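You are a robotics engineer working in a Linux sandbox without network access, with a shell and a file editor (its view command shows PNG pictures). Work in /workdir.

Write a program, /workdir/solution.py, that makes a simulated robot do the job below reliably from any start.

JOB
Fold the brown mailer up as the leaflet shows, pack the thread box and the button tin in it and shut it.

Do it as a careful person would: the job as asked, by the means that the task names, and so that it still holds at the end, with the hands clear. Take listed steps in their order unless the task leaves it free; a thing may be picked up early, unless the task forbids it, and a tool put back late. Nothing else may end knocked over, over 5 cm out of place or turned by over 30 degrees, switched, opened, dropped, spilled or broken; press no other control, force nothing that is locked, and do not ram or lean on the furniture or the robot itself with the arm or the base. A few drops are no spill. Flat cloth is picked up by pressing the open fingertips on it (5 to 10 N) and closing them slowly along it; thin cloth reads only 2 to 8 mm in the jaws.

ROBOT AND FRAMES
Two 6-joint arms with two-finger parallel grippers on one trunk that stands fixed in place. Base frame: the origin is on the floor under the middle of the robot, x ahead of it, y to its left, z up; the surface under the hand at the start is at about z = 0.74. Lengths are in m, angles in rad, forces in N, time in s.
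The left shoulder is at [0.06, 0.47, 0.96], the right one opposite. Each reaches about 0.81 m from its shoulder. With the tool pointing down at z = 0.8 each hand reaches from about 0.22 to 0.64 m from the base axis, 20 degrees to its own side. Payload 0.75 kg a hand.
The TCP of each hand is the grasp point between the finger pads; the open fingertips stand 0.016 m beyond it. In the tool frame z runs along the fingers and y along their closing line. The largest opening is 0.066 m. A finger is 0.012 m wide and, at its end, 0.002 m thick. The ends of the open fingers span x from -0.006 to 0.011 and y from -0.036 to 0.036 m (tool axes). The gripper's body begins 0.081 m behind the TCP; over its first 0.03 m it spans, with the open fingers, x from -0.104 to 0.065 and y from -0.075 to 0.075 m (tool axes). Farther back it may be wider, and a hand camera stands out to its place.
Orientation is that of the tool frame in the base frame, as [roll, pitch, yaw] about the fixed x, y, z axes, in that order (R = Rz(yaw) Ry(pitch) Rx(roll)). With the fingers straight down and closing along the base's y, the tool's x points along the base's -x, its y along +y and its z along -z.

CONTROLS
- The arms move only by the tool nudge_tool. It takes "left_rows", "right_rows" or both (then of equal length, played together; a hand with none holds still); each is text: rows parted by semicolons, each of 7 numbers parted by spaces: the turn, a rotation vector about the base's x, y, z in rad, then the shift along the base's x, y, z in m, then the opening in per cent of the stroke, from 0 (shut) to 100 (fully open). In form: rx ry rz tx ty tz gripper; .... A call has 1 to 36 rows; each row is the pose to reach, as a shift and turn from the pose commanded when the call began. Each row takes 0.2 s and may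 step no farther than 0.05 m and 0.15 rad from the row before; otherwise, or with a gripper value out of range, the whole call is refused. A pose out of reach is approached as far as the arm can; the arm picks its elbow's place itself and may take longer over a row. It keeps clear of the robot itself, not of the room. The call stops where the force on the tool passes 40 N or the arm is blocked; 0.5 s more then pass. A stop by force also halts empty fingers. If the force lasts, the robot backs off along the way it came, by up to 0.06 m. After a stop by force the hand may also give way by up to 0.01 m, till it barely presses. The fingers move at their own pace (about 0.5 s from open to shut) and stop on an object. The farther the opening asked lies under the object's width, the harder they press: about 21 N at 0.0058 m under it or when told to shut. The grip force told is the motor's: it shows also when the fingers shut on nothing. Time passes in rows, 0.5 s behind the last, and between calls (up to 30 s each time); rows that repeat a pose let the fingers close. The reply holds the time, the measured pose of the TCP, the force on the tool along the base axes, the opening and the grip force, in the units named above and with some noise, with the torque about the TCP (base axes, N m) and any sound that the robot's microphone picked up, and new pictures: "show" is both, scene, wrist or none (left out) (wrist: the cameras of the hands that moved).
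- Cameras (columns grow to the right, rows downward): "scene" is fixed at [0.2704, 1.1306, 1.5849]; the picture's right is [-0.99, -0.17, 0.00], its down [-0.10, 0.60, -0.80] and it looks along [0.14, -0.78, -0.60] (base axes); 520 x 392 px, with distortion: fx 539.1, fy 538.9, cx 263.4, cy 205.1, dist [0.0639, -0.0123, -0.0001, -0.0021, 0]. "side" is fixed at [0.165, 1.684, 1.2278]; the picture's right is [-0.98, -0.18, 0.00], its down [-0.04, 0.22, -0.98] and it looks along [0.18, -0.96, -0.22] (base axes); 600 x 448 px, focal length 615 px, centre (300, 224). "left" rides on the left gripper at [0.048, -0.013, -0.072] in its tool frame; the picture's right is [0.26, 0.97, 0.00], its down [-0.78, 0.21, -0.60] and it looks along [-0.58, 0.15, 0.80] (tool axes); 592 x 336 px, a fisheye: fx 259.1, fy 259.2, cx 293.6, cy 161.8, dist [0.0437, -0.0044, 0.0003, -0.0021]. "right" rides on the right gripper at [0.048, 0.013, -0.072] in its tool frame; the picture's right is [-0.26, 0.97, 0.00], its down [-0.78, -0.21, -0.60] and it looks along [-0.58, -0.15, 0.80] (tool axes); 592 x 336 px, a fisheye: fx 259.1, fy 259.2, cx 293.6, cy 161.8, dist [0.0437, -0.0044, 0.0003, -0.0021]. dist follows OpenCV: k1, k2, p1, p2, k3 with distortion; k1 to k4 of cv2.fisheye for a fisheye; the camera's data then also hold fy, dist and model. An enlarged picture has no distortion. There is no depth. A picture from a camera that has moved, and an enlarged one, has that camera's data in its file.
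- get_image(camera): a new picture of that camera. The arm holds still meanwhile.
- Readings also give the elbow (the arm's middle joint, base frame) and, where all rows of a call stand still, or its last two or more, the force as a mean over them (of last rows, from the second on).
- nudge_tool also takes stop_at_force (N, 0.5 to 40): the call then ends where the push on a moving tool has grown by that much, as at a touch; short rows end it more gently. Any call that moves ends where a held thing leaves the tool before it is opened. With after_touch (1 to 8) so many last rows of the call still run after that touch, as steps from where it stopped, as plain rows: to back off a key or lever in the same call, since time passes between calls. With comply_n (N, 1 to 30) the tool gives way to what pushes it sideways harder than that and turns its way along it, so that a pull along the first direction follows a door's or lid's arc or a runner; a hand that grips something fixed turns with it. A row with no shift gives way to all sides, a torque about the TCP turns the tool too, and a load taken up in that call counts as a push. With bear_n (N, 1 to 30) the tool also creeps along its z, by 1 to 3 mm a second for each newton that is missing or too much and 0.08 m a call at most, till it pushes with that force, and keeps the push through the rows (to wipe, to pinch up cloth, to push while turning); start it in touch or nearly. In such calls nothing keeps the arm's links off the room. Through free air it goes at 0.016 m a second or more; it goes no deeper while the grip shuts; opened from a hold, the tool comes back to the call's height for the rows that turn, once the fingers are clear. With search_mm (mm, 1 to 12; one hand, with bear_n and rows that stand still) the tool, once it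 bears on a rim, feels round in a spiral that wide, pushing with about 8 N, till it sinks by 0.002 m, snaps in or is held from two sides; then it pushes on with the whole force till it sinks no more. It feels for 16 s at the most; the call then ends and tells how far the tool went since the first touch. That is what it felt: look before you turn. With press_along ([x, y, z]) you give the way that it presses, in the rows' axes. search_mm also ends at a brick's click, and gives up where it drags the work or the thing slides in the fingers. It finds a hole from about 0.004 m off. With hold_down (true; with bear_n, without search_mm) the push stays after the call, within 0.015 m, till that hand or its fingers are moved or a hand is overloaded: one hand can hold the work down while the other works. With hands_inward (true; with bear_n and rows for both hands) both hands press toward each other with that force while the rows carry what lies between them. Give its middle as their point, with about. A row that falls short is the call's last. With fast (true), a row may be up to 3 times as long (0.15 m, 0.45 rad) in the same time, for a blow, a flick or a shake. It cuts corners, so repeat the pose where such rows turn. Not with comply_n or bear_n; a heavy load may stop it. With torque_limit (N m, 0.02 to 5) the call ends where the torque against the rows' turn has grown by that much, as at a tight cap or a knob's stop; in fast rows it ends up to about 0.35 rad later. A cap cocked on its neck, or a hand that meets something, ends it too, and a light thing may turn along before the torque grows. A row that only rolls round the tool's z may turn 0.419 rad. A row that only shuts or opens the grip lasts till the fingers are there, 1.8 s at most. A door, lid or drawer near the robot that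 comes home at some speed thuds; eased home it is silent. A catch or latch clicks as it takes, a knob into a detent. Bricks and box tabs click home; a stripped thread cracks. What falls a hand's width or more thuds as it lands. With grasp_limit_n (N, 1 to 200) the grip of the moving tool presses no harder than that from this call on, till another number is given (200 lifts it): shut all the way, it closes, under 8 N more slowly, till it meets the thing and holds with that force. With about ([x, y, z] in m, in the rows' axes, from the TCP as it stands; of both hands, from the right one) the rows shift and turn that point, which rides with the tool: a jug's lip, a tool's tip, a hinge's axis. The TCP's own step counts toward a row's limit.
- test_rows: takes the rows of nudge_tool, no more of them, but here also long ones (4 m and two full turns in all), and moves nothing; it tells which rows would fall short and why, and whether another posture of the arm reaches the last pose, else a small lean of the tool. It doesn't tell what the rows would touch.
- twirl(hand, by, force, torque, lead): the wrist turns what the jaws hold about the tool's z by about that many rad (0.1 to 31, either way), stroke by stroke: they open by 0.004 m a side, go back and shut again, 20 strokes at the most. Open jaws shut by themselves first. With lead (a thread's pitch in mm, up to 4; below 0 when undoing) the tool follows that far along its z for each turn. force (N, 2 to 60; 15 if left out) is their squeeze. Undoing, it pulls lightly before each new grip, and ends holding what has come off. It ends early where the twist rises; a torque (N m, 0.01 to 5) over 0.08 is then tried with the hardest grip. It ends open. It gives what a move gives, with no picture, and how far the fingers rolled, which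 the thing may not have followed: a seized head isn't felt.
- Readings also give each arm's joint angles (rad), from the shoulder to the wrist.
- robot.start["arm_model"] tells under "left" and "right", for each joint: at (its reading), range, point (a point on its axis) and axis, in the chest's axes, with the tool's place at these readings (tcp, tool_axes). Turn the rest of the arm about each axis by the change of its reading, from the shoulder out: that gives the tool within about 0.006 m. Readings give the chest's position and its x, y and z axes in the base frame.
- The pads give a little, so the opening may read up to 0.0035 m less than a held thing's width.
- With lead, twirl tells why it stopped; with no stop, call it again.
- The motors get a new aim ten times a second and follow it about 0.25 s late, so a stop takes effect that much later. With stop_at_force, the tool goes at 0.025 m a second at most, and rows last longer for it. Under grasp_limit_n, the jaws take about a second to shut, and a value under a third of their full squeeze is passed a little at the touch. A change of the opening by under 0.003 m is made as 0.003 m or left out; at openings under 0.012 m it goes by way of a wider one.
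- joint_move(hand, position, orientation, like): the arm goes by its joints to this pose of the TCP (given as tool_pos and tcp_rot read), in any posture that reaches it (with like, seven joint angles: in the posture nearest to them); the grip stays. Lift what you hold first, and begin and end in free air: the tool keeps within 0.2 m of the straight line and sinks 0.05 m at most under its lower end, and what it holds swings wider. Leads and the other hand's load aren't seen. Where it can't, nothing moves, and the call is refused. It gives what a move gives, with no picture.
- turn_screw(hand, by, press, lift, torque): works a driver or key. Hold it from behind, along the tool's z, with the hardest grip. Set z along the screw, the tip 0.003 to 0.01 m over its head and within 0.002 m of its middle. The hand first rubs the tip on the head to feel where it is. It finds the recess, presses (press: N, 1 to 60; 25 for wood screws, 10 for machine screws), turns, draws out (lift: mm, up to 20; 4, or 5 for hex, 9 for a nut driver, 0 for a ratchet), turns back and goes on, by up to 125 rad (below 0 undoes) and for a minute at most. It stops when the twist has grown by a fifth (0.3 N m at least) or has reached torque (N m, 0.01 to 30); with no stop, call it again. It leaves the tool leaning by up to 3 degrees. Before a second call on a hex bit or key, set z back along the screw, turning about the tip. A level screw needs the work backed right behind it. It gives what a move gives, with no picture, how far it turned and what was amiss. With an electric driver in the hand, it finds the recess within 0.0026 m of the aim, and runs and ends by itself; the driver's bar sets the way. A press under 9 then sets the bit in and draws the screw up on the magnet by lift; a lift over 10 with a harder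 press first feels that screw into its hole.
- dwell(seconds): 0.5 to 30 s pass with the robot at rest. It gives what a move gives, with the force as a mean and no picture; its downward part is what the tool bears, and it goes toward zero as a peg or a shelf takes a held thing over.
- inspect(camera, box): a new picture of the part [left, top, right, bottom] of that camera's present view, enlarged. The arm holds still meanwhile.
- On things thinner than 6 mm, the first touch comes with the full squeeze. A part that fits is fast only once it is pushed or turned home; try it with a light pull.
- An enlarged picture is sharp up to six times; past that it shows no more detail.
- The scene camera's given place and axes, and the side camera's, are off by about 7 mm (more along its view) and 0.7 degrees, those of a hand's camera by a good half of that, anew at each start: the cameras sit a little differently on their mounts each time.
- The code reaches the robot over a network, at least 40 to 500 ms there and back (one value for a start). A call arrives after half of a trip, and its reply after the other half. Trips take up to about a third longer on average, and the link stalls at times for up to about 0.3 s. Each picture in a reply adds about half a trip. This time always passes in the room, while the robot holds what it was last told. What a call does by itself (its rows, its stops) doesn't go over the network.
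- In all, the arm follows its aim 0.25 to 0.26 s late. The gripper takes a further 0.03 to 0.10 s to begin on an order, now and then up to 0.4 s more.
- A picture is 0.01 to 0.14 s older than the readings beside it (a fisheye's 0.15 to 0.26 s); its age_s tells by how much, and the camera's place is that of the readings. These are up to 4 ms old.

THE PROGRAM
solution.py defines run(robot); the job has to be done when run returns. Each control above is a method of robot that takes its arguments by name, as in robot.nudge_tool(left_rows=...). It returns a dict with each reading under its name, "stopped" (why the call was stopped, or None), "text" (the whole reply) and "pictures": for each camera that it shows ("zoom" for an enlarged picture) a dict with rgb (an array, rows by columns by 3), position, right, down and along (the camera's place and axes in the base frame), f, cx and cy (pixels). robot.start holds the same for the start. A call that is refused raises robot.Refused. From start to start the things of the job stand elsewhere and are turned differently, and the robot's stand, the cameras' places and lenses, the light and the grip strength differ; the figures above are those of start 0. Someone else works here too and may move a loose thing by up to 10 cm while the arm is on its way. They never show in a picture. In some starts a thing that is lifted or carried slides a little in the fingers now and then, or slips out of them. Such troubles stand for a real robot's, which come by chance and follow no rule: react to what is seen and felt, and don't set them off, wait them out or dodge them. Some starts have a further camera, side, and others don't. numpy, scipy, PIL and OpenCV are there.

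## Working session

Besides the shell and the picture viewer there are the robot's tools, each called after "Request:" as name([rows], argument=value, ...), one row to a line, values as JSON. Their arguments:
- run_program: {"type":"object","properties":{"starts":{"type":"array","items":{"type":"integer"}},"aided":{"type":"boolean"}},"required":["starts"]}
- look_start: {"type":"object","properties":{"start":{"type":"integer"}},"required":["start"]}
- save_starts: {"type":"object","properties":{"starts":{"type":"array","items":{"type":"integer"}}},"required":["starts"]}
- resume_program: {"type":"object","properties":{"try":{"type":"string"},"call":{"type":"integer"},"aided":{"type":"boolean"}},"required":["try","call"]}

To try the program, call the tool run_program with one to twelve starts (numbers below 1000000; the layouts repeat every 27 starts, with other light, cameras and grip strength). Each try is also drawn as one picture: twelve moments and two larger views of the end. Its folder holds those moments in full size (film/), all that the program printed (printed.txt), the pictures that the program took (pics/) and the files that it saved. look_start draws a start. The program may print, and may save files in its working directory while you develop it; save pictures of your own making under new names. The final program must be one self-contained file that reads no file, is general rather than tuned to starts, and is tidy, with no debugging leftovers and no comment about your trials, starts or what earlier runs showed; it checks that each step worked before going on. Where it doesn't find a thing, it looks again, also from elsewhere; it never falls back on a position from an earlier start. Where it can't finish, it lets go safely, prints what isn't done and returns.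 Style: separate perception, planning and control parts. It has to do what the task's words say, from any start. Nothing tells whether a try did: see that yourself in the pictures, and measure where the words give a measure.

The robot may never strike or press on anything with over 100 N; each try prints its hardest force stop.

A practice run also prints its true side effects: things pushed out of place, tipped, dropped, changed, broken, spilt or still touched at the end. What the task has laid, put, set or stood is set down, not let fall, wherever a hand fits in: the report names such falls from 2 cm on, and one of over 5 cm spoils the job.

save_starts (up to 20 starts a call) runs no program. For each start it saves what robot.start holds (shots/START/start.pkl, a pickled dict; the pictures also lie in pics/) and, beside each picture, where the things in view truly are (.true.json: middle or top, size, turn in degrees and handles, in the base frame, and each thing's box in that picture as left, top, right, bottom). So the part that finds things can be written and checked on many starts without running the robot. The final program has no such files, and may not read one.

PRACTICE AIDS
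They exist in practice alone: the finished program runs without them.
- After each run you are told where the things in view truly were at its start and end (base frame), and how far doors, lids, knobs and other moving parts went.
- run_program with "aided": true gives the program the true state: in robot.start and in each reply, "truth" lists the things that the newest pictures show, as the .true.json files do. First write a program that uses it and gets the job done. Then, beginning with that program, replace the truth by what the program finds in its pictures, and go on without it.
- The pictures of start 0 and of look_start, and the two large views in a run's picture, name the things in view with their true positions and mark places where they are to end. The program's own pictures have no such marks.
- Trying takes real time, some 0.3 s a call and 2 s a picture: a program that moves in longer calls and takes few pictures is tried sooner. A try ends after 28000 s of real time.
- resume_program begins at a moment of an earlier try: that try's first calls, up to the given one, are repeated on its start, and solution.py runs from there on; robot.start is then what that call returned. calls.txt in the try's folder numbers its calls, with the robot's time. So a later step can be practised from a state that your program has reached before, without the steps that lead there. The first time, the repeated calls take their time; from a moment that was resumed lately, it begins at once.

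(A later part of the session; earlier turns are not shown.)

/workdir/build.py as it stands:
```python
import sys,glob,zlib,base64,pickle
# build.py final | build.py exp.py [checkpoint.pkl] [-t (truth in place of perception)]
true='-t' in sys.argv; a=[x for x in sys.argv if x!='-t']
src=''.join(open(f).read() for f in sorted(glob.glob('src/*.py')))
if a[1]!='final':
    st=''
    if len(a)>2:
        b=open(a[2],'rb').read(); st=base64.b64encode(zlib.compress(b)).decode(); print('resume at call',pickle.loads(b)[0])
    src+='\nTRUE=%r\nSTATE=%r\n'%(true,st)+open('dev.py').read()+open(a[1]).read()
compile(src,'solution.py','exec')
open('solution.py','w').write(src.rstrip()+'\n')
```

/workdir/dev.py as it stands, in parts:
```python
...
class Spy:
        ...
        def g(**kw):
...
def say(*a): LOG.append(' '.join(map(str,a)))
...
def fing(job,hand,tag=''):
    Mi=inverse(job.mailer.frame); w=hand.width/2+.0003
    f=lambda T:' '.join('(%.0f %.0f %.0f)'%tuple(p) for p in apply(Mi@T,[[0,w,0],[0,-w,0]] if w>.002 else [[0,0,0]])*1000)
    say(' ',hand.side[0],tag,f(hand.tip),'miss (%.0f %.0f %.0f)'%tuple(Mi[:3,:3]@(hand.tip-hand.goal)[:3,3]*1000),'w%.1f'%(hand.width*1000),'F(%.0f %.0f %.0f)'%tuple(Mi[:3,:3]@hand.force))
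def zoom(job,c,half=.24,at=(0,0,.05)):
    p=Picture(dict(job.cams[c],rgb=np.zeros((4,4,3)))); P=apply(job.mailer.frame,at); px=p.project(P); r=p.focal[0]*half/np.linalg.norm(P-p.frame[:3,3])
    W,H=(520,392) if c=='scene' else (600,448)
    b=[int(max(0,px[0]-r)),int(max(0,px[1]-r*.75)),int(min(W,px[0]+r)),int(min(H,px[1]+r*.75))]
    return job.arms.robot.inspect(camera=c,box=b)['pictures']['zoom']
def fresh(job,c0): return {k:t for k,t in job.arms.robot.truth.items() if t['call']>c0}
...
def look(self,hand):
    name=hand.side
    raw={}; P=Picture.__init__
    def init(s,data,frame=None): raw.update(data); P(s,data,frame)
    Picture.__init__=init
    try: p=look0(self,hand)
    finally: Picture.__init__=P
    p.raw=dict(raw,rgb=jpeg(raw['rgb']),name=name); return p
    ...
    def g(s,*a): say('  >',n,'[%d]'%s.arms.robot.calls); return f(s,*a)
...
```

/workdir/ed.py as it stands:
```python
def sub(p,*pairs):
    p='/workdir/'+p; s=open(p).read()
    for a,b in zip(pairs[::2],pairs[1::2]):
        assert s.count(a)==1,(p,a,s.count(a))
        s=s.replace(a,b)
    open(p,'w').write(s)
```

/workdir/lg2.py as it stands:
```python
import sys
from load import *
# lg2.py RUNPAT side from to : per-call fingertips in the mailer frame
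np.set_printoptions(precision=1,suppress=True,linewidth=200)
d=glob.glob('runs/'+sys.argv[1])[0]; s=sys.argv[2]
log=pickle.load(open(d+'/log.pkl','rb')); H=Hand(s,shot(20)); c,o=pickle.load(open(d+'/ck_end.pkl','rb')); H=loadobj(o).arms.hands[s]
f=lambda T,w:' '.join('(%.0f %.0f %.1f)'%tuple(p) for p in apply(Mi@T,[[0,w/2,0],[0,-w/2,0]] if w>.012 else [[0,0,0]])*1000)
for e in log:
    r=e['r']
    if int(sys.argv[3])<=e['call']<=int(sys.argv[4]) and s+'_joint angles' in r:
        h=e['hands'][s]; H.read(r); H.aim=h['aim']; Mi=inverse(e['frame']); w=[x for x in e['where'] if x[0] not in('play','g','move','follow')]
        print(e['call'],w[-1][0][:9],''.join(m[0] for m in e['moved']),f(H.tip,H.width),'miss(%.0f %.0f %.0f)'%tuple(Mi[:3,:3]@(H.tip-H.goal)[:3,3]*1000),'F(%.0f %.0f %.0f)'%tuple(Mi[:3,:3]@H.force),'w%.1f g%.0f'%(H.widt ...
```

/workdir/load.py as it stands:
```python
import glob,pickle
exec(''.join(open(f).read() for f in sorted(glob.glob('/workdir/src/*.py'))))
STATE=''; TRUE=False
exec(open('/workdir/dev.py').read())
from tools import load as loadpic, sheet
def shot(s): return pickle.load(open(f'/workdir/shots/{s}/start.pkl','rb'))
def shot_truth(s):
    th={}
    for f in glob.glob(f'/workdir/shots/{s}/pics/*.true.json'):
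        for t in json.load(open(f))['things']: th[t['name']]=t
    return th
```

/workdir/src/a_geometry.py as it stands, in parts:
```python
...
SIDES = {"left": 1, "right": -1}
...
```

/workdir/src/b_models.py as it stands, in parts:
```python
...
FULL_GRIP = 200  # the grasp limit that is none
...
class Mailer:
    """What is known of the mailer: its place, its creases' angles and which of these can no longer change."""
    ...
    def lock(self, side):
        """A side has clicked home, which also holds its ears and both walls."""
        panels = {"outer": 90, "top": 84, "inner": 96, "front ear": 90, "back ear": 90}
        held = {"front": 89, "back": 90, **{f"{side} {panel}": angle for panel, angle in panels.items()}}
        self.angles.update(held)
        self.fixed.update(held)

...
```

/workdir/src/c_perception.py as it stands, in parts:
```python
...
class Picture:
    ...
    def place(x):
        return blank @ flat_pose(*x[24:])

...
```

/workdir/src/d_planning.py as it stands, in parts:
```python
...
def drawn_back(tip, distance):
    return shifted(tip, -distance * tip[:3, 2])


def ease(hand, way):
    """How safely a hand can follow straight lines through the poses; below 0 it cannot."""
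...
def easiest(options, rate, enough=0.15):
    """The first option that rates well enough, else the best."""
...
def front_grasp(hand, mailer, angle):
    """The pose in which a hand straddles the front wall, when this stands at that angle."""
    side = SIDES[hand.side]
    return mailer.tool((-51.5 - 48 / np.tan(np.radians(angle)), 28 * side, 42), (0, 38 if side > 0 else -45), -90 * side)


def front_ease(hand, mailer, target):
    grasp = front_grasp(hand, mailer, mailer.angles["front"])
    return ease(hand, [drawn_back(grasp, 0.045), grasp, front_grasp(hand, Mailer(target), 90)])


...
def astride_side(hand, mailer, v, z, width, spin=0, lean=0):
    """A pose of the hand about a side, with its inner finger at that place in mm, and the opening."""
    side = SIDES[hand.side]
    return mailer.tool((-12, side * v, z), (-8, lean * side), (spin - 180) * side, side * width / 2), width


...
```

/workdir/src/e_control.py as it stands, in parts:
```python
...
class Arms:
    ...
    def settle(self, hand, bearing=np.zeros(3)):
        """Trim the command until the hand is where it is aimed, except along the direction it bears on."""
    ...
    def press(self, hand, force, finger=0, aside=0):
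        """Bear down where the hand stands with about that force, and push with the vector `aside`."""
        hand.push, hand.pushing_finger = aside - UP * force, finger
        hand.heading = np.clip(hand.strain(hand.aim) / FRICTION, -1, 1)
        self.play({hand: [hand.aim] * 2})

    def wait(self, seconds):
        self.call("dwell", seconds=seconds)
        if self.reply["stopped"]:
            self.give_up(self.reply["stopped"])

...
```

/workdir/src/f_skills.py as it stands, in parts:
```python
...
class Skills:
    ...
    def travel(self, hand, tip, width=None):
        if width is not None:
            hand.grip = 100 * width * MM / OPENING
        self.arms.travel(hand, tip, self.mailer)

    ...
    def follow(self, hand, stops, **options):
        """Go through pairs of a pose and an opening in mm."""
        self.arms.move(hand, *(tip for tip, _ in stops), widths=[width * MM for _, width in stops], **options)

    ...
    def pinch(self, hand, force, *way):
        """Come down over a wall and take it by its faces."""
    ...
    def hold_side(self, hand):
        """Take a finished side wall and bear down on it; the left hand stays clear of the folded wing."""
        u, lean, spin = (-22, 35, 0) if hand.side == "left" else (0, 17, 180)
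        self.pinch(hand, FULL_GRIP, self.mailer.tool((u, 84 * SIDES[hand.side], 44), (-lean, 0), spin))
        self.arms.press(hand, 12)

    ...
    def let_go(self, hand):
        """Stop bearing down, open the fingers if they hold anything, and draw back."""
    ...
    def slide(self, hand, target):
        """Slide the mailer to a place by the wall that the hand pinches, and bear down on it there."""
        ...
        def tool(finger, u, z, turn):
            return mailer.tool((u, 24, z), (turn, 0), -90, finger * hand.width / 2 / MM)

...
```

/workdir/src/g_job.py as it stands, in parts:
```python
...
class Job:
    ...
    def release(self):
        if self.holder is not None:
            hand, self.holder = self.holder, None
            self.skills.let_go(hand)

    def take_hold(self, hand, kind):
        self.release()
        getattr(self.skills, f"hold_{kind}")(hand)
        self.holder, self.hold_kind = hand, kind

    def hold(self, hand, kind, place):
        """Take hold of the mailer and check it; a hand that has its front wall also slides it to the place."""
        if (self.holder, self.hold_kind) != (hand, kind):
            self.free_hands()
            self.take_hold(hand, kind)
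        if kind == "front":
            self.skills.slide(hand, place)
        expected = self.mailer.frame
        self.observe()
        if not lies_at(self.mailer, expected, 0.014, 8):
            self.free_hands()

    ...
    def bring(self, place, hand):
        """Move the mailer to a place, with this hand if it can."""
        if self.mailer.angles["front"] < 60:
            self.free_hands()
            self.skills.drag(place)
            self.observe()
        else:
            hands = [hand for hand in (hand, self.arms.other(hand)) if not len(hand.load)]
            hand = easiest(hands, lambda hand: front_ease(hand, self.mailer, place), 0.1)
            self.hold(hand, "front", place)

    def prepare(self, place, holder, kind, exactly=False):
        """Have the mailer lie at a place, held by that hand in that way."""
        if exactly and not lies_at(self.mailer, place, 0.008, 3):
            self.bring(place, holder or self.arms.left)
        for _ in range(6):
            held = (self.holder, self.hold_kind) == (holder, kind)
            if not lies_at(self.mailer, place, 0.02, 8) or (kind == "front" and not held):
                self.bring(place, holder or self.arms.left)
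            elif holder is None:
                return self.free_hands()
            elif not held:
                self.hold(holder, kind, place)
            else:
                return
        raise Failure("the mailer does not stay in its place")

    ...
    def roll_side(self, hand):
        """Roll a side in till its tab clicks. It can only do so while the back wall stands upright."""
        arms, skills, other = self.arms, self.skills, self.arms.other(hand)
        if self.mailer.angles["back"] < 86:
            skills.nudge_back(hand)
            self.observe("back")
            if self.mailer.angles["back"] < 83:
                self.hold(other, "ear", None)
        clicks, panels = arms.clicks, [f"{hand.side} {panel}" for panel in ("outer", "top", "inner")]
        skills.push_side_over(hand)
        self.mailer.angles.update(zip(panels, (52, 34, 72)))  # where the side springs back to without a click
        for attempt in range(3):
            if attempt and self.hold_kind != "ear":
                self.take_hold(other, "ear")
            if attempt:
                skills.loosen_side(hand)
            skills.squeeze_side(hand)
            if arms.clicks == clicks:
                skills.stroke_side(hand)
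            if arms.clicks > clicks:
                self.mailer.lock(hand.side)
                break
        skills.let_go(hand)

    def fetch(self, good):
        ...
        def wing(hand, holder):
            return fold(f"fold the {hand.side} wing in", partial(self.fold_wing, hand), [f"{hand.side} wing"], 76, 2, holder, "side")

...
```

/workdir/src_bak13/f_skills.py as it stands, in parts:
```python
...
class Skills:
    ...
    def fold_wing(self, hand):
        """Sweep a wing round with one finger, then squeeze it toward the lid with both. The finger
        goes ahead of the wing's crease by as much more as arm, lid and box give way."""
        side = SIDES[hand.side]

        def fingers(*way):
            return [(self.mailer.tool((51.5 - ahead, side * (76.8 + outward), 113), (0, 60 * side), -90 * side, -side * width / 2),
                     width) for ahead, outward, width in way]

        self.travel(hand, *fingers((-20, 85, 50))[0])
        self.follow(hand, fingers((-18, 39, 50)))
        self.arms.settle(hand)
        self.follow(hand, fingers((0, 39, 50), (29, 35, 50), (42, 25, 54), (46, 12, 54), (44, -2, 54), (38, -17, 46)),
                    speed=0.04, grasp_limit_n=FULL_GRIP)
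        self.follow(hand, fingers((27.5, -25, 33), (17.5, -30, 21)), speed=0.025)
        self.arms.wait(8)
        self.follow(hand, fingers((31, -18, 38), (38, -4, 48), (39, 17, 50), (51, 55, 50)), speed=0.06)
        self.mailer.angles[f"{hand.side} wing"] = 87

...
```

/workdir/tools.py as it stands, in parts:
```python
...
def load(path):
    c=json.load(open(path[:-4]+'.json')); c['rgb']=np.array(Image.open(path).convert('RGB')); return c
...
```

Request:
resume_program(try="072_start11", call=412, aided=true)

```text
start 11: the program ran to its end; ended at 844 s after 30 calls; force stops 0; side effects: parcel right dust is still touched; parcel left side is still touched; parcel left inner is still touched; picture: runs/074_start11/film.png
truly, at the start (base frame, m): brown mailer middle [0.342, 0.087, 0.741], turned -76.0 degrees; thread box middle [0.528, -0.209, 0.753], turned -62.0 degrees; brown mailer inside top [0.346, 0.088, 0.743], turned -76.0 degrees; button tin middle [0.455, -0.254, 0.752], turned -48.0 degrees; goods tray middle [0.494, -0.23, 0.746], turned -58.0 degrees; brown mailer right inner wall middle [0.387, -0.09, 0.741], turned to -0.0 degrees (shut 90.0, open 0.0); brown mailer right wall top middle [0.379, -0.059, 0.741], turned to -0.0 degrees (shut 90.0, open 0.0); brown mailer left outer wall middle [0.313, 0.201, 0.741], turned to -0.0 degrees (shut 90.0, open 0.0); brown mailer front wall middle [0.264, 0.067, 0.741], turned to 0.0 degrees (shut 90.0, open 0.0); brown mailer back wall middle [0.421, 0.107, 0.741], turned to -0.0 degrees (shut 90.0, open 0.0); brown mailer left front ear middle [0.238, 0.171, 0.741], turned to -0.0 degrees (shut 90.0, open 0.0); brown mailer left back ear middle [0.393, 0.211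, 0.741], turned to 0.0 degrees (shut 90.0, open 0.0); brown mailer left wall top middle [0.305, 0.233, 0.741], turned to -0.0 degrees (shut 90.0, open 0.0); brown mailer right front ear middle [0.291, -0.037, 0.741], turned to -0.0 degrees (shut 90.0, open 0.0); brown mailer right outer wall middle [0.371, -0.027, 0.741], turned to -0.0 degrees (shut 90.0, open 0.0); brown mailer left inner wall middle [0.297, 0.264, 0.741], turned to -0.0 degrees (shut 90.0, open 0.0)
truly, at the end (base frame, m): brown mailer middle [0.352, 0.086, 0.745], turned -88.0 degrees; thread box middle [0.357, 0.133, 0.754], turned 171.0 degrees; brown mailer inside top [0.356, 0.086, 0.747], turned -88.0 degrees; button tin middle [0.359, 0.068, 0.756], turned -52.0 degrees; brown mailer left wall top middle [0.349, 0.173, 0.801], turned to 88.0 degrees (shut 90.0, open 0.0); brown mailer left front ear middle [0.32, 0.171, 0.77], turned to 90.0 degrees (shut 90.0, open 0.0); brown mailer right lid wing middle [0.384, -0.001, 0.856], turned to 40.9 degrees (shut 90.0, open 0.0); brown mailer left inner wall middle [0.35, 0.169, 0.772], turned to 92.5 degrees (shut 90.0, open 0.0); brown mailer left outer wall middle [0.349, 0.175, 0.771], turned to 90.4 degrees (shut 90.0, open 0.0); brown mailer left back ear middle [0.378, 0.173, 0.769], turned to 90.0 degrees (shut 90.0, open 0.0); brown mailer left lid wing middle [0.372, 0.169, 0.848], turned to 86.8 degrees (shut 90.0, open 0.0); brown mailer right wall top middle [0.355, 0.004, 0.809], turned to 82.2 degrees (shut 90.0, open 0.0); brown mailer front wall middle [0.3, 0.086, 0.775], turned to 89.5 degrees (shut 90.0, open 0.0); brown mailer right outer wall middle [0.355, -0.001, 0.779], turned to 89.6 degrees (shut 90.0, open 0.0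); brown mailer right inner wall middle [0.355, 0.006, 0.78], turned to 97.0 degrees (shut 90.0, open 0.0); brown mailer lid middle [0.395, 0.092, 0.854], turned to 6.5 degrees (shut 90.0, open 0.0)
truly, parts that move: brown mailer right inner wall turns from 90 (shut) to 0 (open) degrees: -0 at the start, -0 to 97 on the way, 97 at the end; brown mailer right wall top turns from 90 (shut) to 0 (open) degrees: -0 at the start, -0 to 82.2 on the way, 82.2 at the end; brown mailer left outer wall turns from 90 (shut) to 0 (open) degrees: -0 at the start, -0 to 90.4 on the way, 90.4 at the end; brown mailer front wall turns from 90 (shut) to 0 (open) degrees: 0 at the start, 0 to 89.5 on the way, 89.5 at the end; brown mailer back wall turns from 90 (shut) to 0 (open) degrees: -0 at the start, -0 to 91.3 on the way, 91.3 at the end; brown mailer left front ear turns from 90 (shut) to 0 (open) degrees: -0 at the start, -0 to 90 on the way, 90 at the end; brown mailer left back ear turns from 90 (shut) to 0 (open) degrees: 0 at the start, 0 to 90 on the way, 90 at the end; brown mailer left wall top turns from 90 (shut) to 0 (open) degrees: -0 at the start, -0 to 88 on the way, 88 at the end
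step 17 DONE
```

```bash
cd /workdir && cat runs/074_start11/say.txt; ls runs/074_start11/pics | tail -20
```

```text
  r 0 (72 -119 110) (122 -119 110) miss (3 -1 0) w49.8 F(-0 -1 -5)
     RW -1.4 lid 0.5 back 89.5 RT 82.2 [0.355, 0.086, 0.742] -87.0 1
  r (0, 41) (53 -121 106) (104 -121 106) miss (2 -3 -4) w49.8 F(12 6 -6)
     RW 3.3 lid 0.9 back 89.6 RT 82.2 [0.354, 0.086, 0.742] -87.0 0
  r (8, 41) (46 -121 106) (97 -122 106) miss (3 -4 -4) w49.8 F(13 5 -8)
     RW 7.2 lid ? back 89.9 RT 82.2 [0.354, 0.086, 0.742] -87.0 0
  r (16, 40) (39 -122 105) (89 -122 105) miss (3 -5 -5) w49.5 F(12 5 -7)
     RW 11.2 lid ? back 90.5 RT 82.2 [0.354, 0.086, 0.742] -87.0 0
  r (23, 37) (34 -120 108) (84 -121 108) miss (6 -7 -5) w49.5 F(13 5 -8)
     RW 13.5 lid ? back 91.3 RT 82.2 [0.353, 0.086, 0.743] -88.0 1
  r (29, 34) (29 -118 109) (79 -119 110) miss (6 -8 -6) w49.5 F(12 4 -8)
     RW 17.3 lid ? back 91.3 RT 82.2 [0.353, 0.086, 0.744] -88.0 2
  r (35, 28) (24 -114 114) (77 -115 114) miss (8 -10 -6) w52.1 F(10 2 -8)
     RW 23.1 lid ? back 91.3 RT 82.2 [0.352, 0.086, 0.745] -88.0 2
  r (40, 22) (20 -108 116) (73 -110 116) miss (8 -10 -7) w52.5 F(6 1 -7)
     RW 31.4 lid ? back 91.3 RT 82.2 [0.352, 0.086, 0.745] -88.0 2
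  r (45, 10) (20 -96 124) (73 -97 124) miss (13 -10 -1) w52.5 F(-0 -6 -1)
     RW 40.9 lid 6.5 back ? RT 82.2 [0.352, 0.086, 0.745] -88.0 3
481_zoom.json
481_zoom.png
482_right.json
482_right.png
484_zoom.json
484_zoom.png
485_right.json
485_right.png
487_zoom.json
487_zoom.png
488_right.json
488_right.png
490_zoom.json
490_zoom.png
491_right.json
491_right.png
493_zoom.json
493_zoom.png
494_right.json
494_right.png
```

```bash
cd /workdir && python3 - <<'EOF'
from PIL import Image
import glob
d='runs/074_start11/pics/'
fs=sorted(glob.glob(d+'*_zoom.png'))[-9:]; rs=sorted(glob.glob(d+'*_right.png'))[-9:]
W=Image.new('RGB',(1200,640))
for i,k in enumerate((2,5,8)):
    W.paste(Image.open(fs[k]).resize((400,300)),(400*i,0)); im=Image.open(rs[k]).crop((100,0,500,336)); W.paste(im,(400*i,300))
W.save('v/a.png')
EOF
```

```text
(no output)
```

View /workdir/v/a.png

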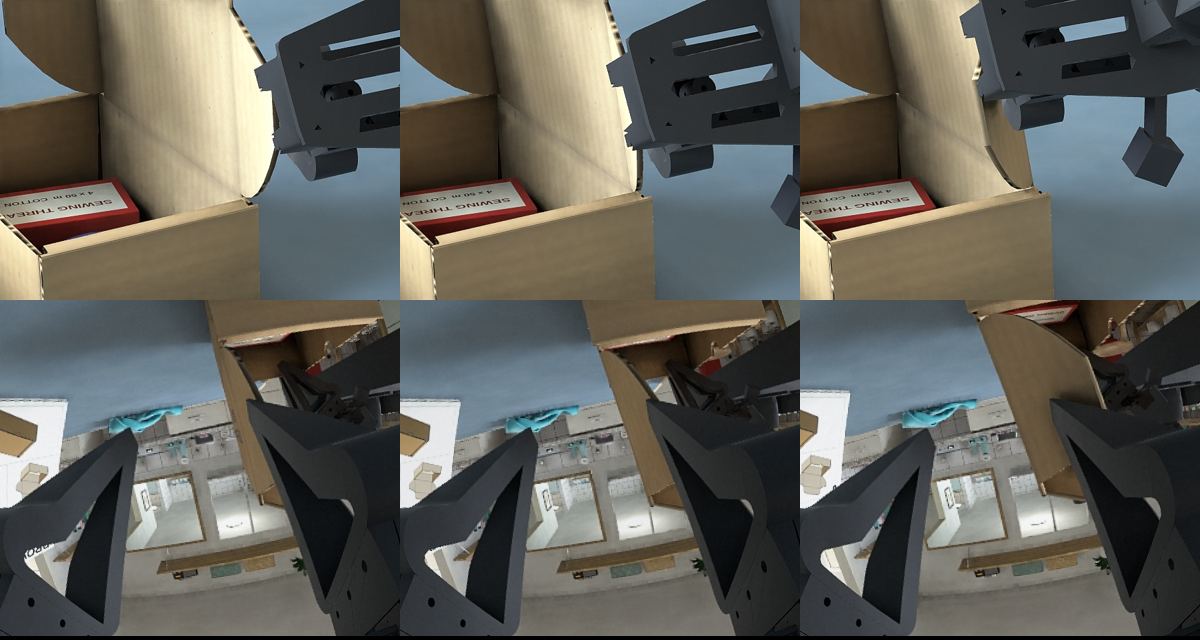

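```bash
cd /workdir
cat > exp.py <<'EOF'
def experiment(job):
    S,A,M=job.skills,job.arms,job.mailer; hand=A.right; side=-1
    def fingers(*way):
        return [(M.tool((51.5 - ahead, side * (76.8 + outward), 113), (0, 60 * side), -90 * side, -side * width / 2), width) for ahead, outward, width in way]
    def rep(tag):
        c0=A.robot.calls; zoom(job,'side' if 'side' in job.cams else 'scene',.09,(0.03,-.08,.09)); A.look(hand); T=fresh(job,c0); g=lambda n:'%.1f'%T[n]['now'] if n in T else '?'
        m=T.get('brown mailer',{}); fing(job,hand,tag); say('     RW',g('right lid wing'),'lid',g('lid'),'back',g('back wall'),m.get('centre'),m.get('yaw'),m.get('tilt'),T.get('right lid wing',{}).get('centre'))
    S.travel(hand,*fingers((-20,85,50))[0]); S.follow(hand,fingers((-18,40,50))); A.settle(hand)
    for w in [[(0,40,50),(29,36,50)],[(45,27,54)],[(54,14,58)],[(55,0,58)],[(48,-13,54)],[(38,-20,46)]]:
        S.follow(hand,fingers(*w),speed=0.04,grasp_limit_n=FULL_GRIP); rep(str(w[-1][:2]))
EOF
python3 build.py exp.py runs/072_start11/ck_17.pkl
```

```text
resume at call 412
```

Request:
resume_program(try="072_start11", call=412, aided=true)

```text
start 11: the program ran to its end; ended at 840 s after 20 calls; force stops 0; side effects: parcel right dust is still touched; parcel left side is still touched; parcel left inner is still touched; picture: runs/075_start11/film.png
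truly, at the start (base frame, m): brown mailer middle [0.342, 0.087, 0.741], turned -76.0 degrees; thread box middle [0.528, -0.209, 0.753], turned -62.0 degrees; brown mailer inside top [0.346, 0.088, 0.743], turned -76.0 degrees; button tin middle [0.455, -0.254, 0.752], turned -48.0 degrees; goods tray middle [0.494, -0.23, 0.746], turned -58.0 degrees; brown mailer right inner wall middle [0.387, -0.09, 0.741], turned to -0.0 degrees (shut 90.0, open 0.0); brown mailer right wall top middle [0.379, -0.059, 0.741], turned to -0.0 degrees (shut 90.0, open 0.0); brown mailer left outer wall middle [0.313, 0.201, 0.741], turned to -0.0 degrees (shut 90.0, open 0.0); brown mailer front wall middle [0.264, 0.067, 0.741], turned to 0.0 degrees (shut 90.0, open 0.0); brown mailer back wall middle [0.421, 0.107, 0.741], turned to -0.0 degrees (shut 90.0, open 0.0); brown mailer left front ear middle [0.238, 0.171, 0.741], turned to -0.0 degrees (shut 90.0, open 0.0); brown mailer left back ear middle [0.393, 0.211, 0.741], turned to 0.0 degrees (shut 90.0, open 0.0); brown mailer left wall top middle [0.305, 0.233, 0.741], turned to -0.0 degrees (shut 90.0, open 0.0); brown mailer right front ear middle [0.291, -0.037, 0.741], turned to -0.0 degrees (shut 90.0, open 0.0); brown mailer right outer wall middle [0.371, -0.027, 0.741], turned to -0.0 degrees (shut 90.0, open 0.0); brown mailer left inner wall middle [0.297, 0.264, 0.741], turned to -0.0 degrees (shut 90.0, open 0.0)
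truly, at the end (base frame, m): brown mailer middle [0.353, 0.086, 0.744], turned -88.0 degrees; thread box middle [0.357, 0.132, 0.753], turned 172.0 degrees; brown mailer inside top [0.357, 0.086, 0.745], turned -88.0 degrees; button tin middle [0.359, 0.068, 0.754], turned -52.0 degrees; brown mailer right lid wing middle [0.389, 0.024, 0.855], turned to 120.6 degrees (shut 90.0, open 0.0); brown mailer left wall top middle [0.35, 0.172, 0.801], turned to 86.4 degrees (shut 90.0, open 0.0); brown mailer left front ear middle [0.321, 0.17, 0.77], turned to 89.5 degrees (shut 90.0, open 0.0); brown mailer left inner wall middle [0.35, 0.168, 0.772], turned to 94.1 degrees (shut 90.0, open 0.0); brown mailer left outer wall middle [0.35, 0.175, 0.771], turned to 90.0 degrees (shut 90.0, open 0.0); brown mailer left back ear middle [0.379, 0.172, 0.77], turned to 89.5 degrees (shut 90.0, open 0.0); brown mailer right wall top middle [0.355, 0.002, 0.806], turned to 82.2 degrees (shut 90.0, open 0.0); brown mailer lid middle [0.405, 0.09, 0.853], turned to -1.3 degrees (shut 90.0, open 0.0); brown mailer left lid wing middle [0.381, 0.168, 0.851], turned to 86.8 degrees (shut 90.0, open 0.0); brown mailer tuck flap middle [0.384, 0.091, 0.916], turned to 61.0 degrees (shut 90.0, open 0.0); brown mailer front wall middle [0.301, 0.085, 0.773], turned to 89.5 degrees (shut 90.0, open 0.0); brown mailer right inner wall middle [0.355, 0.005, 0.777], turned to 97.0 degrees (shut 90.0, open 0.0)
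truly, parts that move: brown mailer right inner wall turns from 90 (shut) to 0 (open) degrees: -0 at the start, -0 to 97 on the way, 97 at the end; brown mailer right wall top turns from 90 (shut) to 0 (open) degrees: -0 at the start, -0 to 82.2 on the way, 82.2 at the end; brown mailer left outer wall turns from 90 (shut) to 0 (open) degrees: -0 at the start, -0 to 90.3 on the way, 90 at the end; brown mailer front wall turns from 90 (shut) to 0 (open) degrees: 0 at the start, 0 to 89.5 on the way, 89.5 at the end; brown mailer back wall turns from 90 (shut) to 0 (open) degrees: -0 at the start, -0 to 91.3 on the way, 91.3 at the end; brown mailer left front ear turns from 90 (shut) to 0 (open) degrees: -0 at the start, -0 to 89.8 on the way, 89.5 at the end; brown mailer left back ear turns from 90 (shut) to 0 (open) degrees: 0 at the start, 0 to 89.8 on the way, 89.5 at the end; brown mailer left wall top turns from 90 (shut) to 0 (open) degrees: -0 at the start, -0 to 86.4 on the way, 86.4 at the end
step 17 DONE
```

```bash
cd /workdir && cat runs/075_start11/say.txt
```

```text
  r (29, 36) (28 -118 106) (78 -119 106) miss (5 -6 -7) w49.5 F(12 5 -7)
     RW 18.4 lid ? back 91.3 [0.353, 0.085, 0.743] -88.0 1 [0.393, -0.009, 0.853]
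  r (45, 27) (13 -111 106) (66 -112 106) miss (6 -8 -7) w52.1 F(12 5 -7)
     RW 38.3 lid ? back 91.3 [0.352, 0.085, 0.744] -88.0 1 [0.385, -0.005, 0.853]
  r (54, 14) (4 -94 111) (64 -96 111) miss (7 -4 -2) w59.1 F(-5 -5 -1)
     RW 65.2 lid 4.4 back ? [0.352, 0.085, 0.744] -88.0 2 [0.38, 0.003, 0.853]
  r (55, 0) (-0 -80 110) (60 -81 110) miss (4 -4 -3) w59.1 F(-7 -8 3)
     RW 86.7 lid 2.0 back ? [0.352, 0.086, 0.744] -88.0 2 [0.38, 0.012, 0.855]
  r (48, -13) (4 -66 110) (58 -66 110) miss (0 -2 -3) w53.8 F(-8 -8 4)
     RW 106.4 lid 0.0 back ? [0.352, 0.086, 0.744] -88.0 2 [0.384, 0.019, 0.855]
  r (38, -20) (14 -58 110) (60 -58 110) miss (1 -1 -3) w45.9 F(-8 -9 3)
     RW 120.6 lid -1.3 back ? [0.353, 0.086, 0.744] -88.0 2 [0.389, 0.024, 0.855]
```

```bash
cd /workdir && python3 lg2.py 072_start22 right 364 374 | cut -c1-150; python3 lg2.py 072_start22 right 388 396 | cut -c1-150; python3 - <<'EOF'
import pickle,numpy as np
for o in pickle.load(open('runs/072_start22/obs.pkl','rb')):
    t=o['truth'].get('button tin')
    if t and o['step']>=12: print(o['call'],o['kind'],t['centre'],t['yaw'],t['tilt'])
EOF
grep -h "G\[" runs/072_start*/say.txt | grep -v "q0.00" | awk '{print $2,$3,$4,$(NF-2),$(NF-1),$NF}' | grep -E "q(0.9|1\.)" | sort | awk '{printf "%s%s%s%s | ",substr($1,1,1),$4," "$5," "$6}'
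```

```text
364 call r (97 -258 176.1) (99 -193 186.6) miss(3 -0 -1) F(-8 -7 -2) w65.8 g0  
366 call r (121 -380 87.1) (123 -314 86.9) miss(-1 -1 -2) F(1 0 4) w65.8 g0  
368 call r (126 -379 41.2) (121 -313 41.1) miss(-2 -1 -2) F(1 0 4) w65.8 g0  
369 call r (126 -380 40.3) (120 -314 39.9) miss(-2 -2 -4) F(8 4 -6) w65.8 g0  
370 call r (127 -378 44.2) (122 -312 44.4) miss(-1 -0 1) F(-0 0 -6) w65.8 g0  
371 call r (130 -378 11.8) (125 -312 12.1) miss(2 -0 3) F(-0 -0 10) w66.1 g0  
372 call r (130 -375 11.9) (126 -319 11.9) miss(3 -2 3) F(-5 -2 7) w57.0 g0  
373 call r (131 -348 12.5) miss(6 -3 4) F(-2 -2 7) w0.0 g19  
374 call r (131 -347 12.5) miss(6 -2 4) F(1 -0 8) w0.0 g19  
388 call r (90 -387 86.9) (94 -321 86.7) miss(1 -3 -2) F(10 4 -3) w66.1 g0  
390 call r (90 -386 40.2) (95 -320 40.2) miss(-1 -2 -3) F(2 1 4) w66.1 g0  
391 call r (90 -383 43.5) (97 -317 43.7) miss(0 0 -0) F(1 0 -6) w66.1 g0  
392 call r (89 -381 7.1) (94 -315 7.1) miss(-2 2 -2) F(2 1 4) w66.1 g0  
393 call r (89 -377 6.0) (94 -319 5.9) miss(-2 2 -3) F(1 0 3) w58.1 g0  
394 call r (89 -374 5.1) (94 -323 5.0) miss(-2 2 -4) F(-3 -2 3) w51.8 g8  
395 call r (90 -374 59.7) (94 -322 59.6) miss(-1 2 1) F(0 -1 -7) w51.8 g9  
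396 call l (90 -374 59.8) (94 -322 59.8) miss(-1 3 1) F(0 1 -6) w51.8 g9  
321 mailer [0.495, -0.253, 0.752] 119.0 0
324 good [0.495, -0.253, 0.752] 119.0 0
326 good [0.495, -0.253, 0.752] 119.0 0
329 good [0.495, -0.253, 0.752] 119.0 0
337 mailer [0.495, -0.253, 0.752] 119.0 0
350 mailer [0.495, -0.253, 0.752] 119.0 0
350 good [0.495, -0.253, 0.752] 119.0 0
358 mailer [0.495, -0.253, 0.752] 119.0 0
358 good [0.495, -0.253, 0.752] 119.0 0
361 good [0.495, -0.253, 0.752] 119.0 0
363 good [0.495, -0.253, 0.752] 119.0 0
365 good [0.495, -0.253, 0.752] 119.0 0
367 good [0.495, -0.253, 0.752] 119.0 0
380 mailer [0.463, -0.26, 0.752] 131.0 0
380 good [0.463, -0.26, 0.752] 131.0 0
383 good [0.463, -0.26, 0.752] 131.0 0
385 good [0.463, -0.26, 0.752] 131.0 0
387 good [0.463, -0.26, 0.752] 131.0 0
389 good [0.463, -0.26, 0.752] 131.0 0
397 mailer [0.464, -0.258, 0.807] 131.0 0
411 mailer [0.358, 0.058, 0.751] 137.0 0
411 good [0.358, 0.058, 0.751] 137.0 0
418 mailer [0.358, 0.06, 0.753] 137.0 1
433 mailer [0.356, 0.058, 0.751] 136.0 0
440 mailer [0.358, 0.055, 0.755] 137.0 2
451 mailer [0.358, 0.058, 0.752] 138.0 0
464 mailer [0.355, 0.058, 0.751] 137.0 0
482 mailer [0.35, 0.06, 0.751] 137.0 0
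bd(-0 -3 0) | bd(-4 2 0) | bd(-1 -3 0) | bd(-4 5 0) | bd(1 -2 0) | bd(1 2 0) | bd(-1 -2 0) | bd(0 0 0) | bd(2 -1 0) | bd(3 1 0) | bd(4 -2 0) | bd(4 -2 0) | bd(5 4 0) | bd(5 5 0) | bd(-10 -1 0) | bd(-3 0 0) | bd(3 2 0) | bd(4 1 0) | bd(-4 3 0) | bd(4 3 0) | td(4 -1 0) | td(-9 1 1) | td(-9 -2 0) | td(0 -3 -0) | td(2 3 1) | td(-1 -3 1) | td(-2 -0 -0) | td(-4 3 -0) | td(2 -2 -0) | td(2 0 -0) | td(5 3 1) | td(0 -4 -1) | td(0 5 2) | td(1 -3 1) | td(1 3 0) | td(1 5 -1) | td(2 -2 0) | td(2 -2 0) | td(2 -3 -0) | td(3 0 -1) | td(4 -3 1) | td(4 2 1) | td(-1 1 1) | td(-3 -0 0) | td(-9 -1 1) | td(1 -3 0) | td(-5 1 -0) | td(-5 5 1) | td(3 1 0) | td(3 3 1) | td(4 0 1) | td(4 1 0) | td(-4 5 -0) | td(3 -1 0) | 
```

```bash
cd /workdir && cp src_bak13/f_skills.py src/f_skills.py && python3 - <<'EOF'
from ed import sub
sub('src/f_skills.py','''        self.follow(hand, fingers((-18, 39, 50)))
        self.arms.settle(hand)
        self.follow(hand, fingers((0, 39, 50), (29, 35, 50), (42, 25, 54), (46, 12, 54), (44, -2, 54), (38, -17, 46)),
                    speed=0.04, grasp_limit_n=FULL_GRIP)
        self.follow(hand, fingers((27.5, -25, 33), (17.5, -30, 21)), speed=0.025)
''','''        self.follow(hand, fingers((-18, 40, 50)))
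        self.arms.settle(hand)
        self.follow(hand, fingers((0, 40, 50), (29, 36, 50), (44, 27, 54), (52, 14, 58), (51, 0, 58), (45, -13, 54),
                                  (37, -19, 46)), speed=0.04, grasp_limit_n=FULL_GRIP)
        self.follow(hand, fingers((27.5, -25, 33), (16.5, -30.5, 20)), speed=0.025)
''',
'''        """Take a finished side wall and bear down on it; the left hand stays clear of the folded wing."""
        u, lean, spin = (-22, 35, 0) if hand.side == "left" else (0, 17, 180)
        self.pinch(hand, FULL_GRIP, self.mailer.tool((u, 84 * SIDES[hand.side], 44), (-lean, 0), spin))
''','''        """Take a finished side wall and bear down on it."""
        self.pinch(hand, FULL_GRIP, side_grasp(hand, self.mailer))
''',
'''    # Goods
''','''    def press_side(self, hand):
        """Press the top of a rolled side level, which sets its tab deep in the slot."""
        def over(z):
            return astride_side(hand, self.mailer, 82, z, 4)

        self.follow(hand, [over(72)], grasp_limit_n=FULL_GRIP)
        self.arms.settle(hand)
        self.follow(hand, [over(60)], speed=0.02)
        self.arms.press(hand, 10)
        self.arms.wait(3)
        hand.push = np.zeros(3)
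        self.follow(hand, [over(100)])

    # Goods
''')
sub('src/d_planning.py','''def front_ease(hand, mailer, target):
    grasp = front_grasp(hand, mailer, mailer.angles["front"])
    return ease(hand, [drawn_back(grasp, 0.045), grasp, front_grasp(hand, Mailer(target), 90)])
''','''def side_grasp(hand, mailer):
    """The pose in which a hand straddles its finished side wall; the left hand stays clear of the folded wing."""
    u, lean, spin = (-22, 35, 0) if hand.side == "left" else (0, 17, 180)
    return mailer.tool((u, 84 * SIDES[hand.side], 44), (-lean, 0), spin)


def choose_slide(hands, mailer, target):
    """The hand and the wall by which to slide the mailer; a hand at the front wall would touch a folded wing."""
    def rate(option):
        hand, wall = option
        if wall == "side":
            grasp, end = side_grasp(hand, mailer), side_grasp(hand, Mailer(target))
        else:
            grasp, end = front_grasp(hand, mailer, mailer.angles["front"]), front_grasp(hand, Mailer(target), 90)
        return ease(hand, [drawn_back(grasp, 0.045), grasp, end])

    by_side = [(hand, "side") for hand in hands if hand.side == "left" and mailer.angles["left wing"] > 45]
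    return easiest(by_side + [(hand, "front") for hand in hands], rate, 0.1)
''')
sub('src/g_job.py','''    def hold(self, hand, kind, place):
        """Take hold of the mailer and check it; a hand that has its front wall also slides it to the place."""''',
'''    def hold(self, hand, kind, place=None):
        """Take hold of the mailer, slide it to the place if one is given, and check it."""''',
'''        if kind == "front":
            self.skills.slide(hand, place)''','''        if place is not None:
            self.skills.slide(hand, place)''',
'''            hand = easiest(hands, lambda hand: front_ease(hand, self.mailer, place), 0.1)
            self.hold(hand, "front", place)''','''            self.hold(*choose_slide(hands, self.mailer, place), place)''',
'''                self.hold(holder, kind, place)
''','''                self.hold(holder, kind)
''',
'''self.hold(other, "ear", None)''','''self.hold(other, "ear")''',
'''                self.mailer.lock(hand.side)
                break
        skills.let_go(hand)
''','''                break
        skills.let_go(hand)
        if arms.clicks > clicks:
            self.mailer.lock(hand.side)
            skills.press_side(hand)
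''')
EOF
sed -n 150,274p src/b_models.py; cat build.py dry.py
```

```text
class Mailer:
    """What is known of the mailer: its place, its creases' angles and which of these can no longer change."""

    def __init__(self, frame, angles=None, fixed=()):
        self.frame, self.angles, self.fixed = frame, dict(angles or dict.fromkeys(CREASES, 0.0)), set(fixed)

    def lock(self, side):
        """A side has clicked home, which also holds its ears and both walls."""
        panels = {"outer": 90, "top": 84, "inner": 96, "front ear": 90, "back ear": 90}
        held = {"front": 89, "back": 90, **{f"{side} {panel}": angle for panel, angle in panels.items()}}
        self.angles.update(held)
        self.fixed.update(held)

    def varied(self, change):
        """The mailer shifted along its x and y in mm, then turned and with each crease folded on in degrees."""
        frame = self.frame @ flat_pose(change[0] * MM, change[1] * MM, np.radians(change[2]), 0)
        return Mailer(frame, {name: self.angles[name] + more for name, more in zip(CREASES, change[3:])}, self.fixed)

    def points(self, flat, panels):
        """Where points of the flat blank are now; `panels` numbers the panel of each."""
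        frames = (self.frame @ np.array(list(panel_frames(self.angles).values())))[panels]
        return (frames[:, :3, :3] @ flat[..., None])[..., 0] + frames[:, :3, 3]

    def tool(self, point, lean=(0, 0), spin=0, finger=0.0):
        """A tool pose from a point in mm and an attitude in the mailer's frame; the point
        is that of the spot `finger` mm along the closing line from between the fingertips."""
        return self.frame @ pose(attitude(lean, spin), np.asarray(point, float) * MM) @ pose(position=(0, -finger * MM, 0))

    def moved_with(self, name, before, after):
        """A mailer whose frame has moved as a panel does between two sets of angles."""
        return Mailer(self.frame @ panel_frames(after)[name] @ inverse(panel_frames(before)[name]))

    def covers(self, points, eye):
        """Which of the points lie behind a panel, as seen from `eye`."""
        covered = np.zeros(len(points), bool)
        for name, frame in panel_frames(self.angles).items():
            start, ends = (apply(inverse(self.frame @ frame), p) for p in (eye, points))
            part = start[2] / (start[2] - ends[:, 2] + 1e-12)
            before = (part > 0) & (part < 1 - 4 * MM / np.linalg.norm(ends - start, axis=1))
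            covered |= before & inside_outline(PANELS[name].outline, start + part[:, None] * (ends - start))
        return covered

    def distance(self, points):
        frames = panel_frames(self.angles)
        return np.min([panel_distance(name, self.frame @ frames[name], points) for name in PANELS], axis=0)


class Good:
    """A thing to pack. Its frame is in the middle of its underside, with x along its length."""

    def __init__(self, name, size, colour, round_):
        self.name, self.size, self.colour, self.round = name, np.array(size) * MM, colour, round_
        self.frame = None
        turns = np.radians(np.arange(0, 360, 15))
        ring = np.c_[np.cos(turns), np.sin(turns)]
        if not round_:
            ring /= np.abs(ring).max(1, keepdims=True)
        self.rims = np.array([(x / 2, y / 2, z) for x, y in ring for z in (0, 1)]) * self.size

    def fills(self, width):
        return abs(width - self.size[1]) < 5 * MM


class Kinematics:
    """One arm's six joints. Poses are those of the TCP as the motors read it."""

    JOINTS = [0, 1, 3, 4, 5, 6]

    def __init__(self, start, side):
        model = start["arm_model"][side]
        axes, origin = np.array(start["chest axes"]), np.array(start["chest position"])
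        self.home = np.array(model["at"])[self.JOINTS]
        self.limits = np.array(model["range"])[self.JOINTS]
        self.points = np.array(model["point"])[self.JOINTS] @ axes + origin
        self.axes = unit(np.array(model["axis"])[self.JOINTS] @ axes)
        rotation = Rotation.from_matrix((np.array(model["tool_axes"]) @ axes).T).as_matrix()
        self.tool = pose(rotation, np.array(model["tcp"]) @ axes + origin)
        self.upright, self.points, self.axes = self.chain(np.zeros(6))
        self.tool, self.home = self.upright, np.zeros(6)
        self.shoulder, elbow, wrist = self.points[[1, 2, 4]]
        self.upper, self.fore = np.linalg.norm(elbow - self.shoulder), np.linalg.norm(wrist - elbow)
        self.crook = np.arctan2(*(elbow - self.shoulder)[[0, 2]])
        self.wrist = apply(inverse(self.upright), wrist)

    def chain(self, joints):
        frame, points, axes = np.eye(4), [], []
        for point, axis, angle in zip(self.points, self.axes, joints - self.home):
            points.append(apply(frame, point))
            axes.append(frame[:3, :3] @ axis)
            frame = frame @ turn_about(point, axis * angle)
        return frame @ self.tool, np.array(points), np.array(axes)

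    def forward(self, joints):
        return self.chain(joints)[0]

    def jacobian(self, joints):
        tool, points, axes = self.chain(joints)
        return np.vstack([np.cross(axes, tool[:3, 3] - points).T, axes.T])

    def solve(self, tool):
        """Joint angles for a pose, elbow up and wrist bent down; None if it is too far."""
        reach = apply(tool, self.wrist) - self.shoulder
        span = np.linalg.norm(reach)
        if not 0.1 < span < self.upper + self.fore - 2 * MM:
            return None
        azimuth, dip = np.arctan2(reach[1], reach[0]), np.arccos(reach[2] / span)
        upper = dip - np.arccos((self.upper ** 2 + span ** 2 - self.fore ** 2) / (2 * self.upper * span))
        fore = dip + np.arccos((self.fore ** 2 + span ** 2 - self.upper ** 2) / (2 * self.fore * span))
        rest = (rot(UP * azimuth) @ rot([0, fore, 0])).T @ tool[:3, :3] @ self.upright[:3, :3].T
        roll, bend = np.arctan2(rest[1, 2], rest[0, 2]), np.arccos(np.clip(rest[2, 2], -1, 1))
        spin = np.arctan2(rest[2, 1], -rest[2, 0])
        sense = np.sign(self.axes[:, 2])
        return np.array([sense[0] * azimuth, upper - self.crook, fore - upper + self.crook,
                         sense[3] * roll, bend, sense[5] * spin])

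    def margin(self, joints):
        """How far a posture is from the joints' ends and from a straight wrist or elbow."""
        if joints is None:
            return -1.0
        ends = min((joints - self.limits[:, 0]).min(), (self.limits[:, 1] - joints).min())
        return min(ends, joints[4] - 0.08, joints[2] - self.crook - 0.15)


import sys,glob,zlib,base64,pickle
# build.py final | build.py exp.py [checkpoint.pkl] [-t (truth in place of perception)]
true='-t' in sys.argv; a=[x for x in sys.argv if x!='-t']
src=''.join(open(f).read() for f in sorted(glob.glob('src/*.py')))
if a[1]!='final':
    st=''
    if len(a)>2:
        b=open(a[2],'rb').read(); st=base64.b64encode(zlib.compress(b)).decode(); print('resume at call',pickle.loads(b)[0])
    src+='\nTRUE=%r\nSTATE=%r\n'%(true,st)+open('dev.py').read()+open(a[1]).read()
compile(src,'solution.py','exec')
open('solution.py','w').write(src.rstrip()+'\n')
# dry.py layouts... [-f] [-v]: kinematic dry run of the whole job with ideal outcomes; prints tight joint margins and close approaches
from sim import *
import sys, inspect as I
EXPECT={'nudge_back':{'back':83}}
def wrapskill(n):
    f=getattr(Skills,n)
    def g(s,hand,*a):
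        r=f(s,hand,*a); A=s.mailer.angles; A.update(EXPECT.get(n,{})); d=hand.side
        if n=='fold_ear': A['back']=72
        if n=='fold_back': A['left wing']=8
        if n=='stroke_side' and (d=='left' or '-e' not in sys.argv or JOB.hold_kind=='ear'): s.arms.clicks+=1
        if n=='stroke_side': A['back']=89
        if n=='push_left': JOB.goods[0].frame=s.mailer.frame@pose(position=(0,.044,0))
        return r
    setattr(Skills,n,g)
for n in [*EXPECT,'fold_back','fold_ear','stroke_side','push_left']: wrapskill(n)
class Fake:
    calls=0; Refused=KeyError; t=0
    def __init__(s,st): s.start=st
    def rep(s):
        r={'stopped':None,'text':''}
        for k,h in JOB.arms.hands.items():
            w=h.grip*OPENING/100
            fs={f.function:f.frame for f in I.stack(0)}
            if w==0 and 'pack' in fs and k=='right': w=fs['pack'].f_locals['good'].size[1]
            if 'prise_front' in fs and k=='left': w=.065
            r[k+'_joint angles']=np.insert(h.aim,2,0); r[k+'_gripper_width']=max(w,.002); r[k+'_ft_force']=[0,0,0]; r[k+'_grip_force']=0
        return r
    def __getattr__(s,n): return lambda **kw: s.rep()
class NoPic:
    def cut_off(s,e): return s
Arms.look=lambda s,n:NoPic(); Job.note=lambda *a:1; Arms.look_over_scene=lambda s:None; Job.find=lambda *a:None; Job.measure=lambda *a:True; Job.sees=lambda *a:True
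def rec(job,changed): raise sys._getframe(1).f_locals['trouble']
Job.recover=rec
play0=Arms.play; T=[0]; SEEN={}
def play(self,paths,grips=None,**kw):
    st=[f for f in I.stack(0)[1:] if f.function not in('move','set_grip','press','settle','follow','pinch','touch_down','slip_under','g')]
    tr=st[0].function=='travel'; where=[f for f in st if f.function!='travel'][0]; M=JOB.mailer
    for h,p in paths.items():
        o=self.other(h); m=min(h.kinematics.margin(q) for q in p); T[0]+=.2*len(p)+.8
        sub=p[::max(1,len(p)//5)]+p[-1:]; c={}; g=99
        if '-c' in sys.argv:
            g=min(hand_gap((h.side,h.tip_at(q),h.grip*.66),(o.side,o.goal,o.grip*.66)) for q in sub)
            for q in sub:
                for k,d in contacts(h.side,h.tip_at(q),h.grip*.66,M.frame,M.angles,4).items():
                    if k[0][0]!='f' or '-f' in sys.argv or tr: c[k]=min(d,c.get(k,99))
        if m<.1 or g<15 or c: print(' ',JOB.at,where.function,where.lineno,'T' if tr else '',h.side,'margin %.2f gap %.0f'%(m,g),fmt(c))
    play0(self,paths,grips,**kw)
Arms.play=play
for n in [int(a) for a in sys.argv[1:] if a[0]!='-']:
    t=shot_truth(n); JOB=job=Job(Fake(shot(n))); m=t['brown mailer']; job.mailer.frame=place(*m['centre'][:2],m['yaw']+90); job.places=work_places(m['centre'][0]-.1,.7415); T[0]=0
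    for g in job.goods: x=t[g.name]; g.frame=flat_pose(*x['centre'][:2],np.radians(x['yaw']),.744)
    for h in job.arms.hands.values(): h.aim=h.joints=h.joints_for(rest_pose(h)); h.command=h.kinematics.forward(h.aim)
    try:
        job.at=-1; job.observe()
        for job.at,s in enumerate(job.steps()): job.carry_out(s)
        print(n,'done %.0f s'%T[0])
    except Failure as e:
        import traceback; print(n,'FAILURE step',job.at,e,[(f.name,f.lineno) for f in traceback.extract_tb(e.__traceback__)][2:])
```

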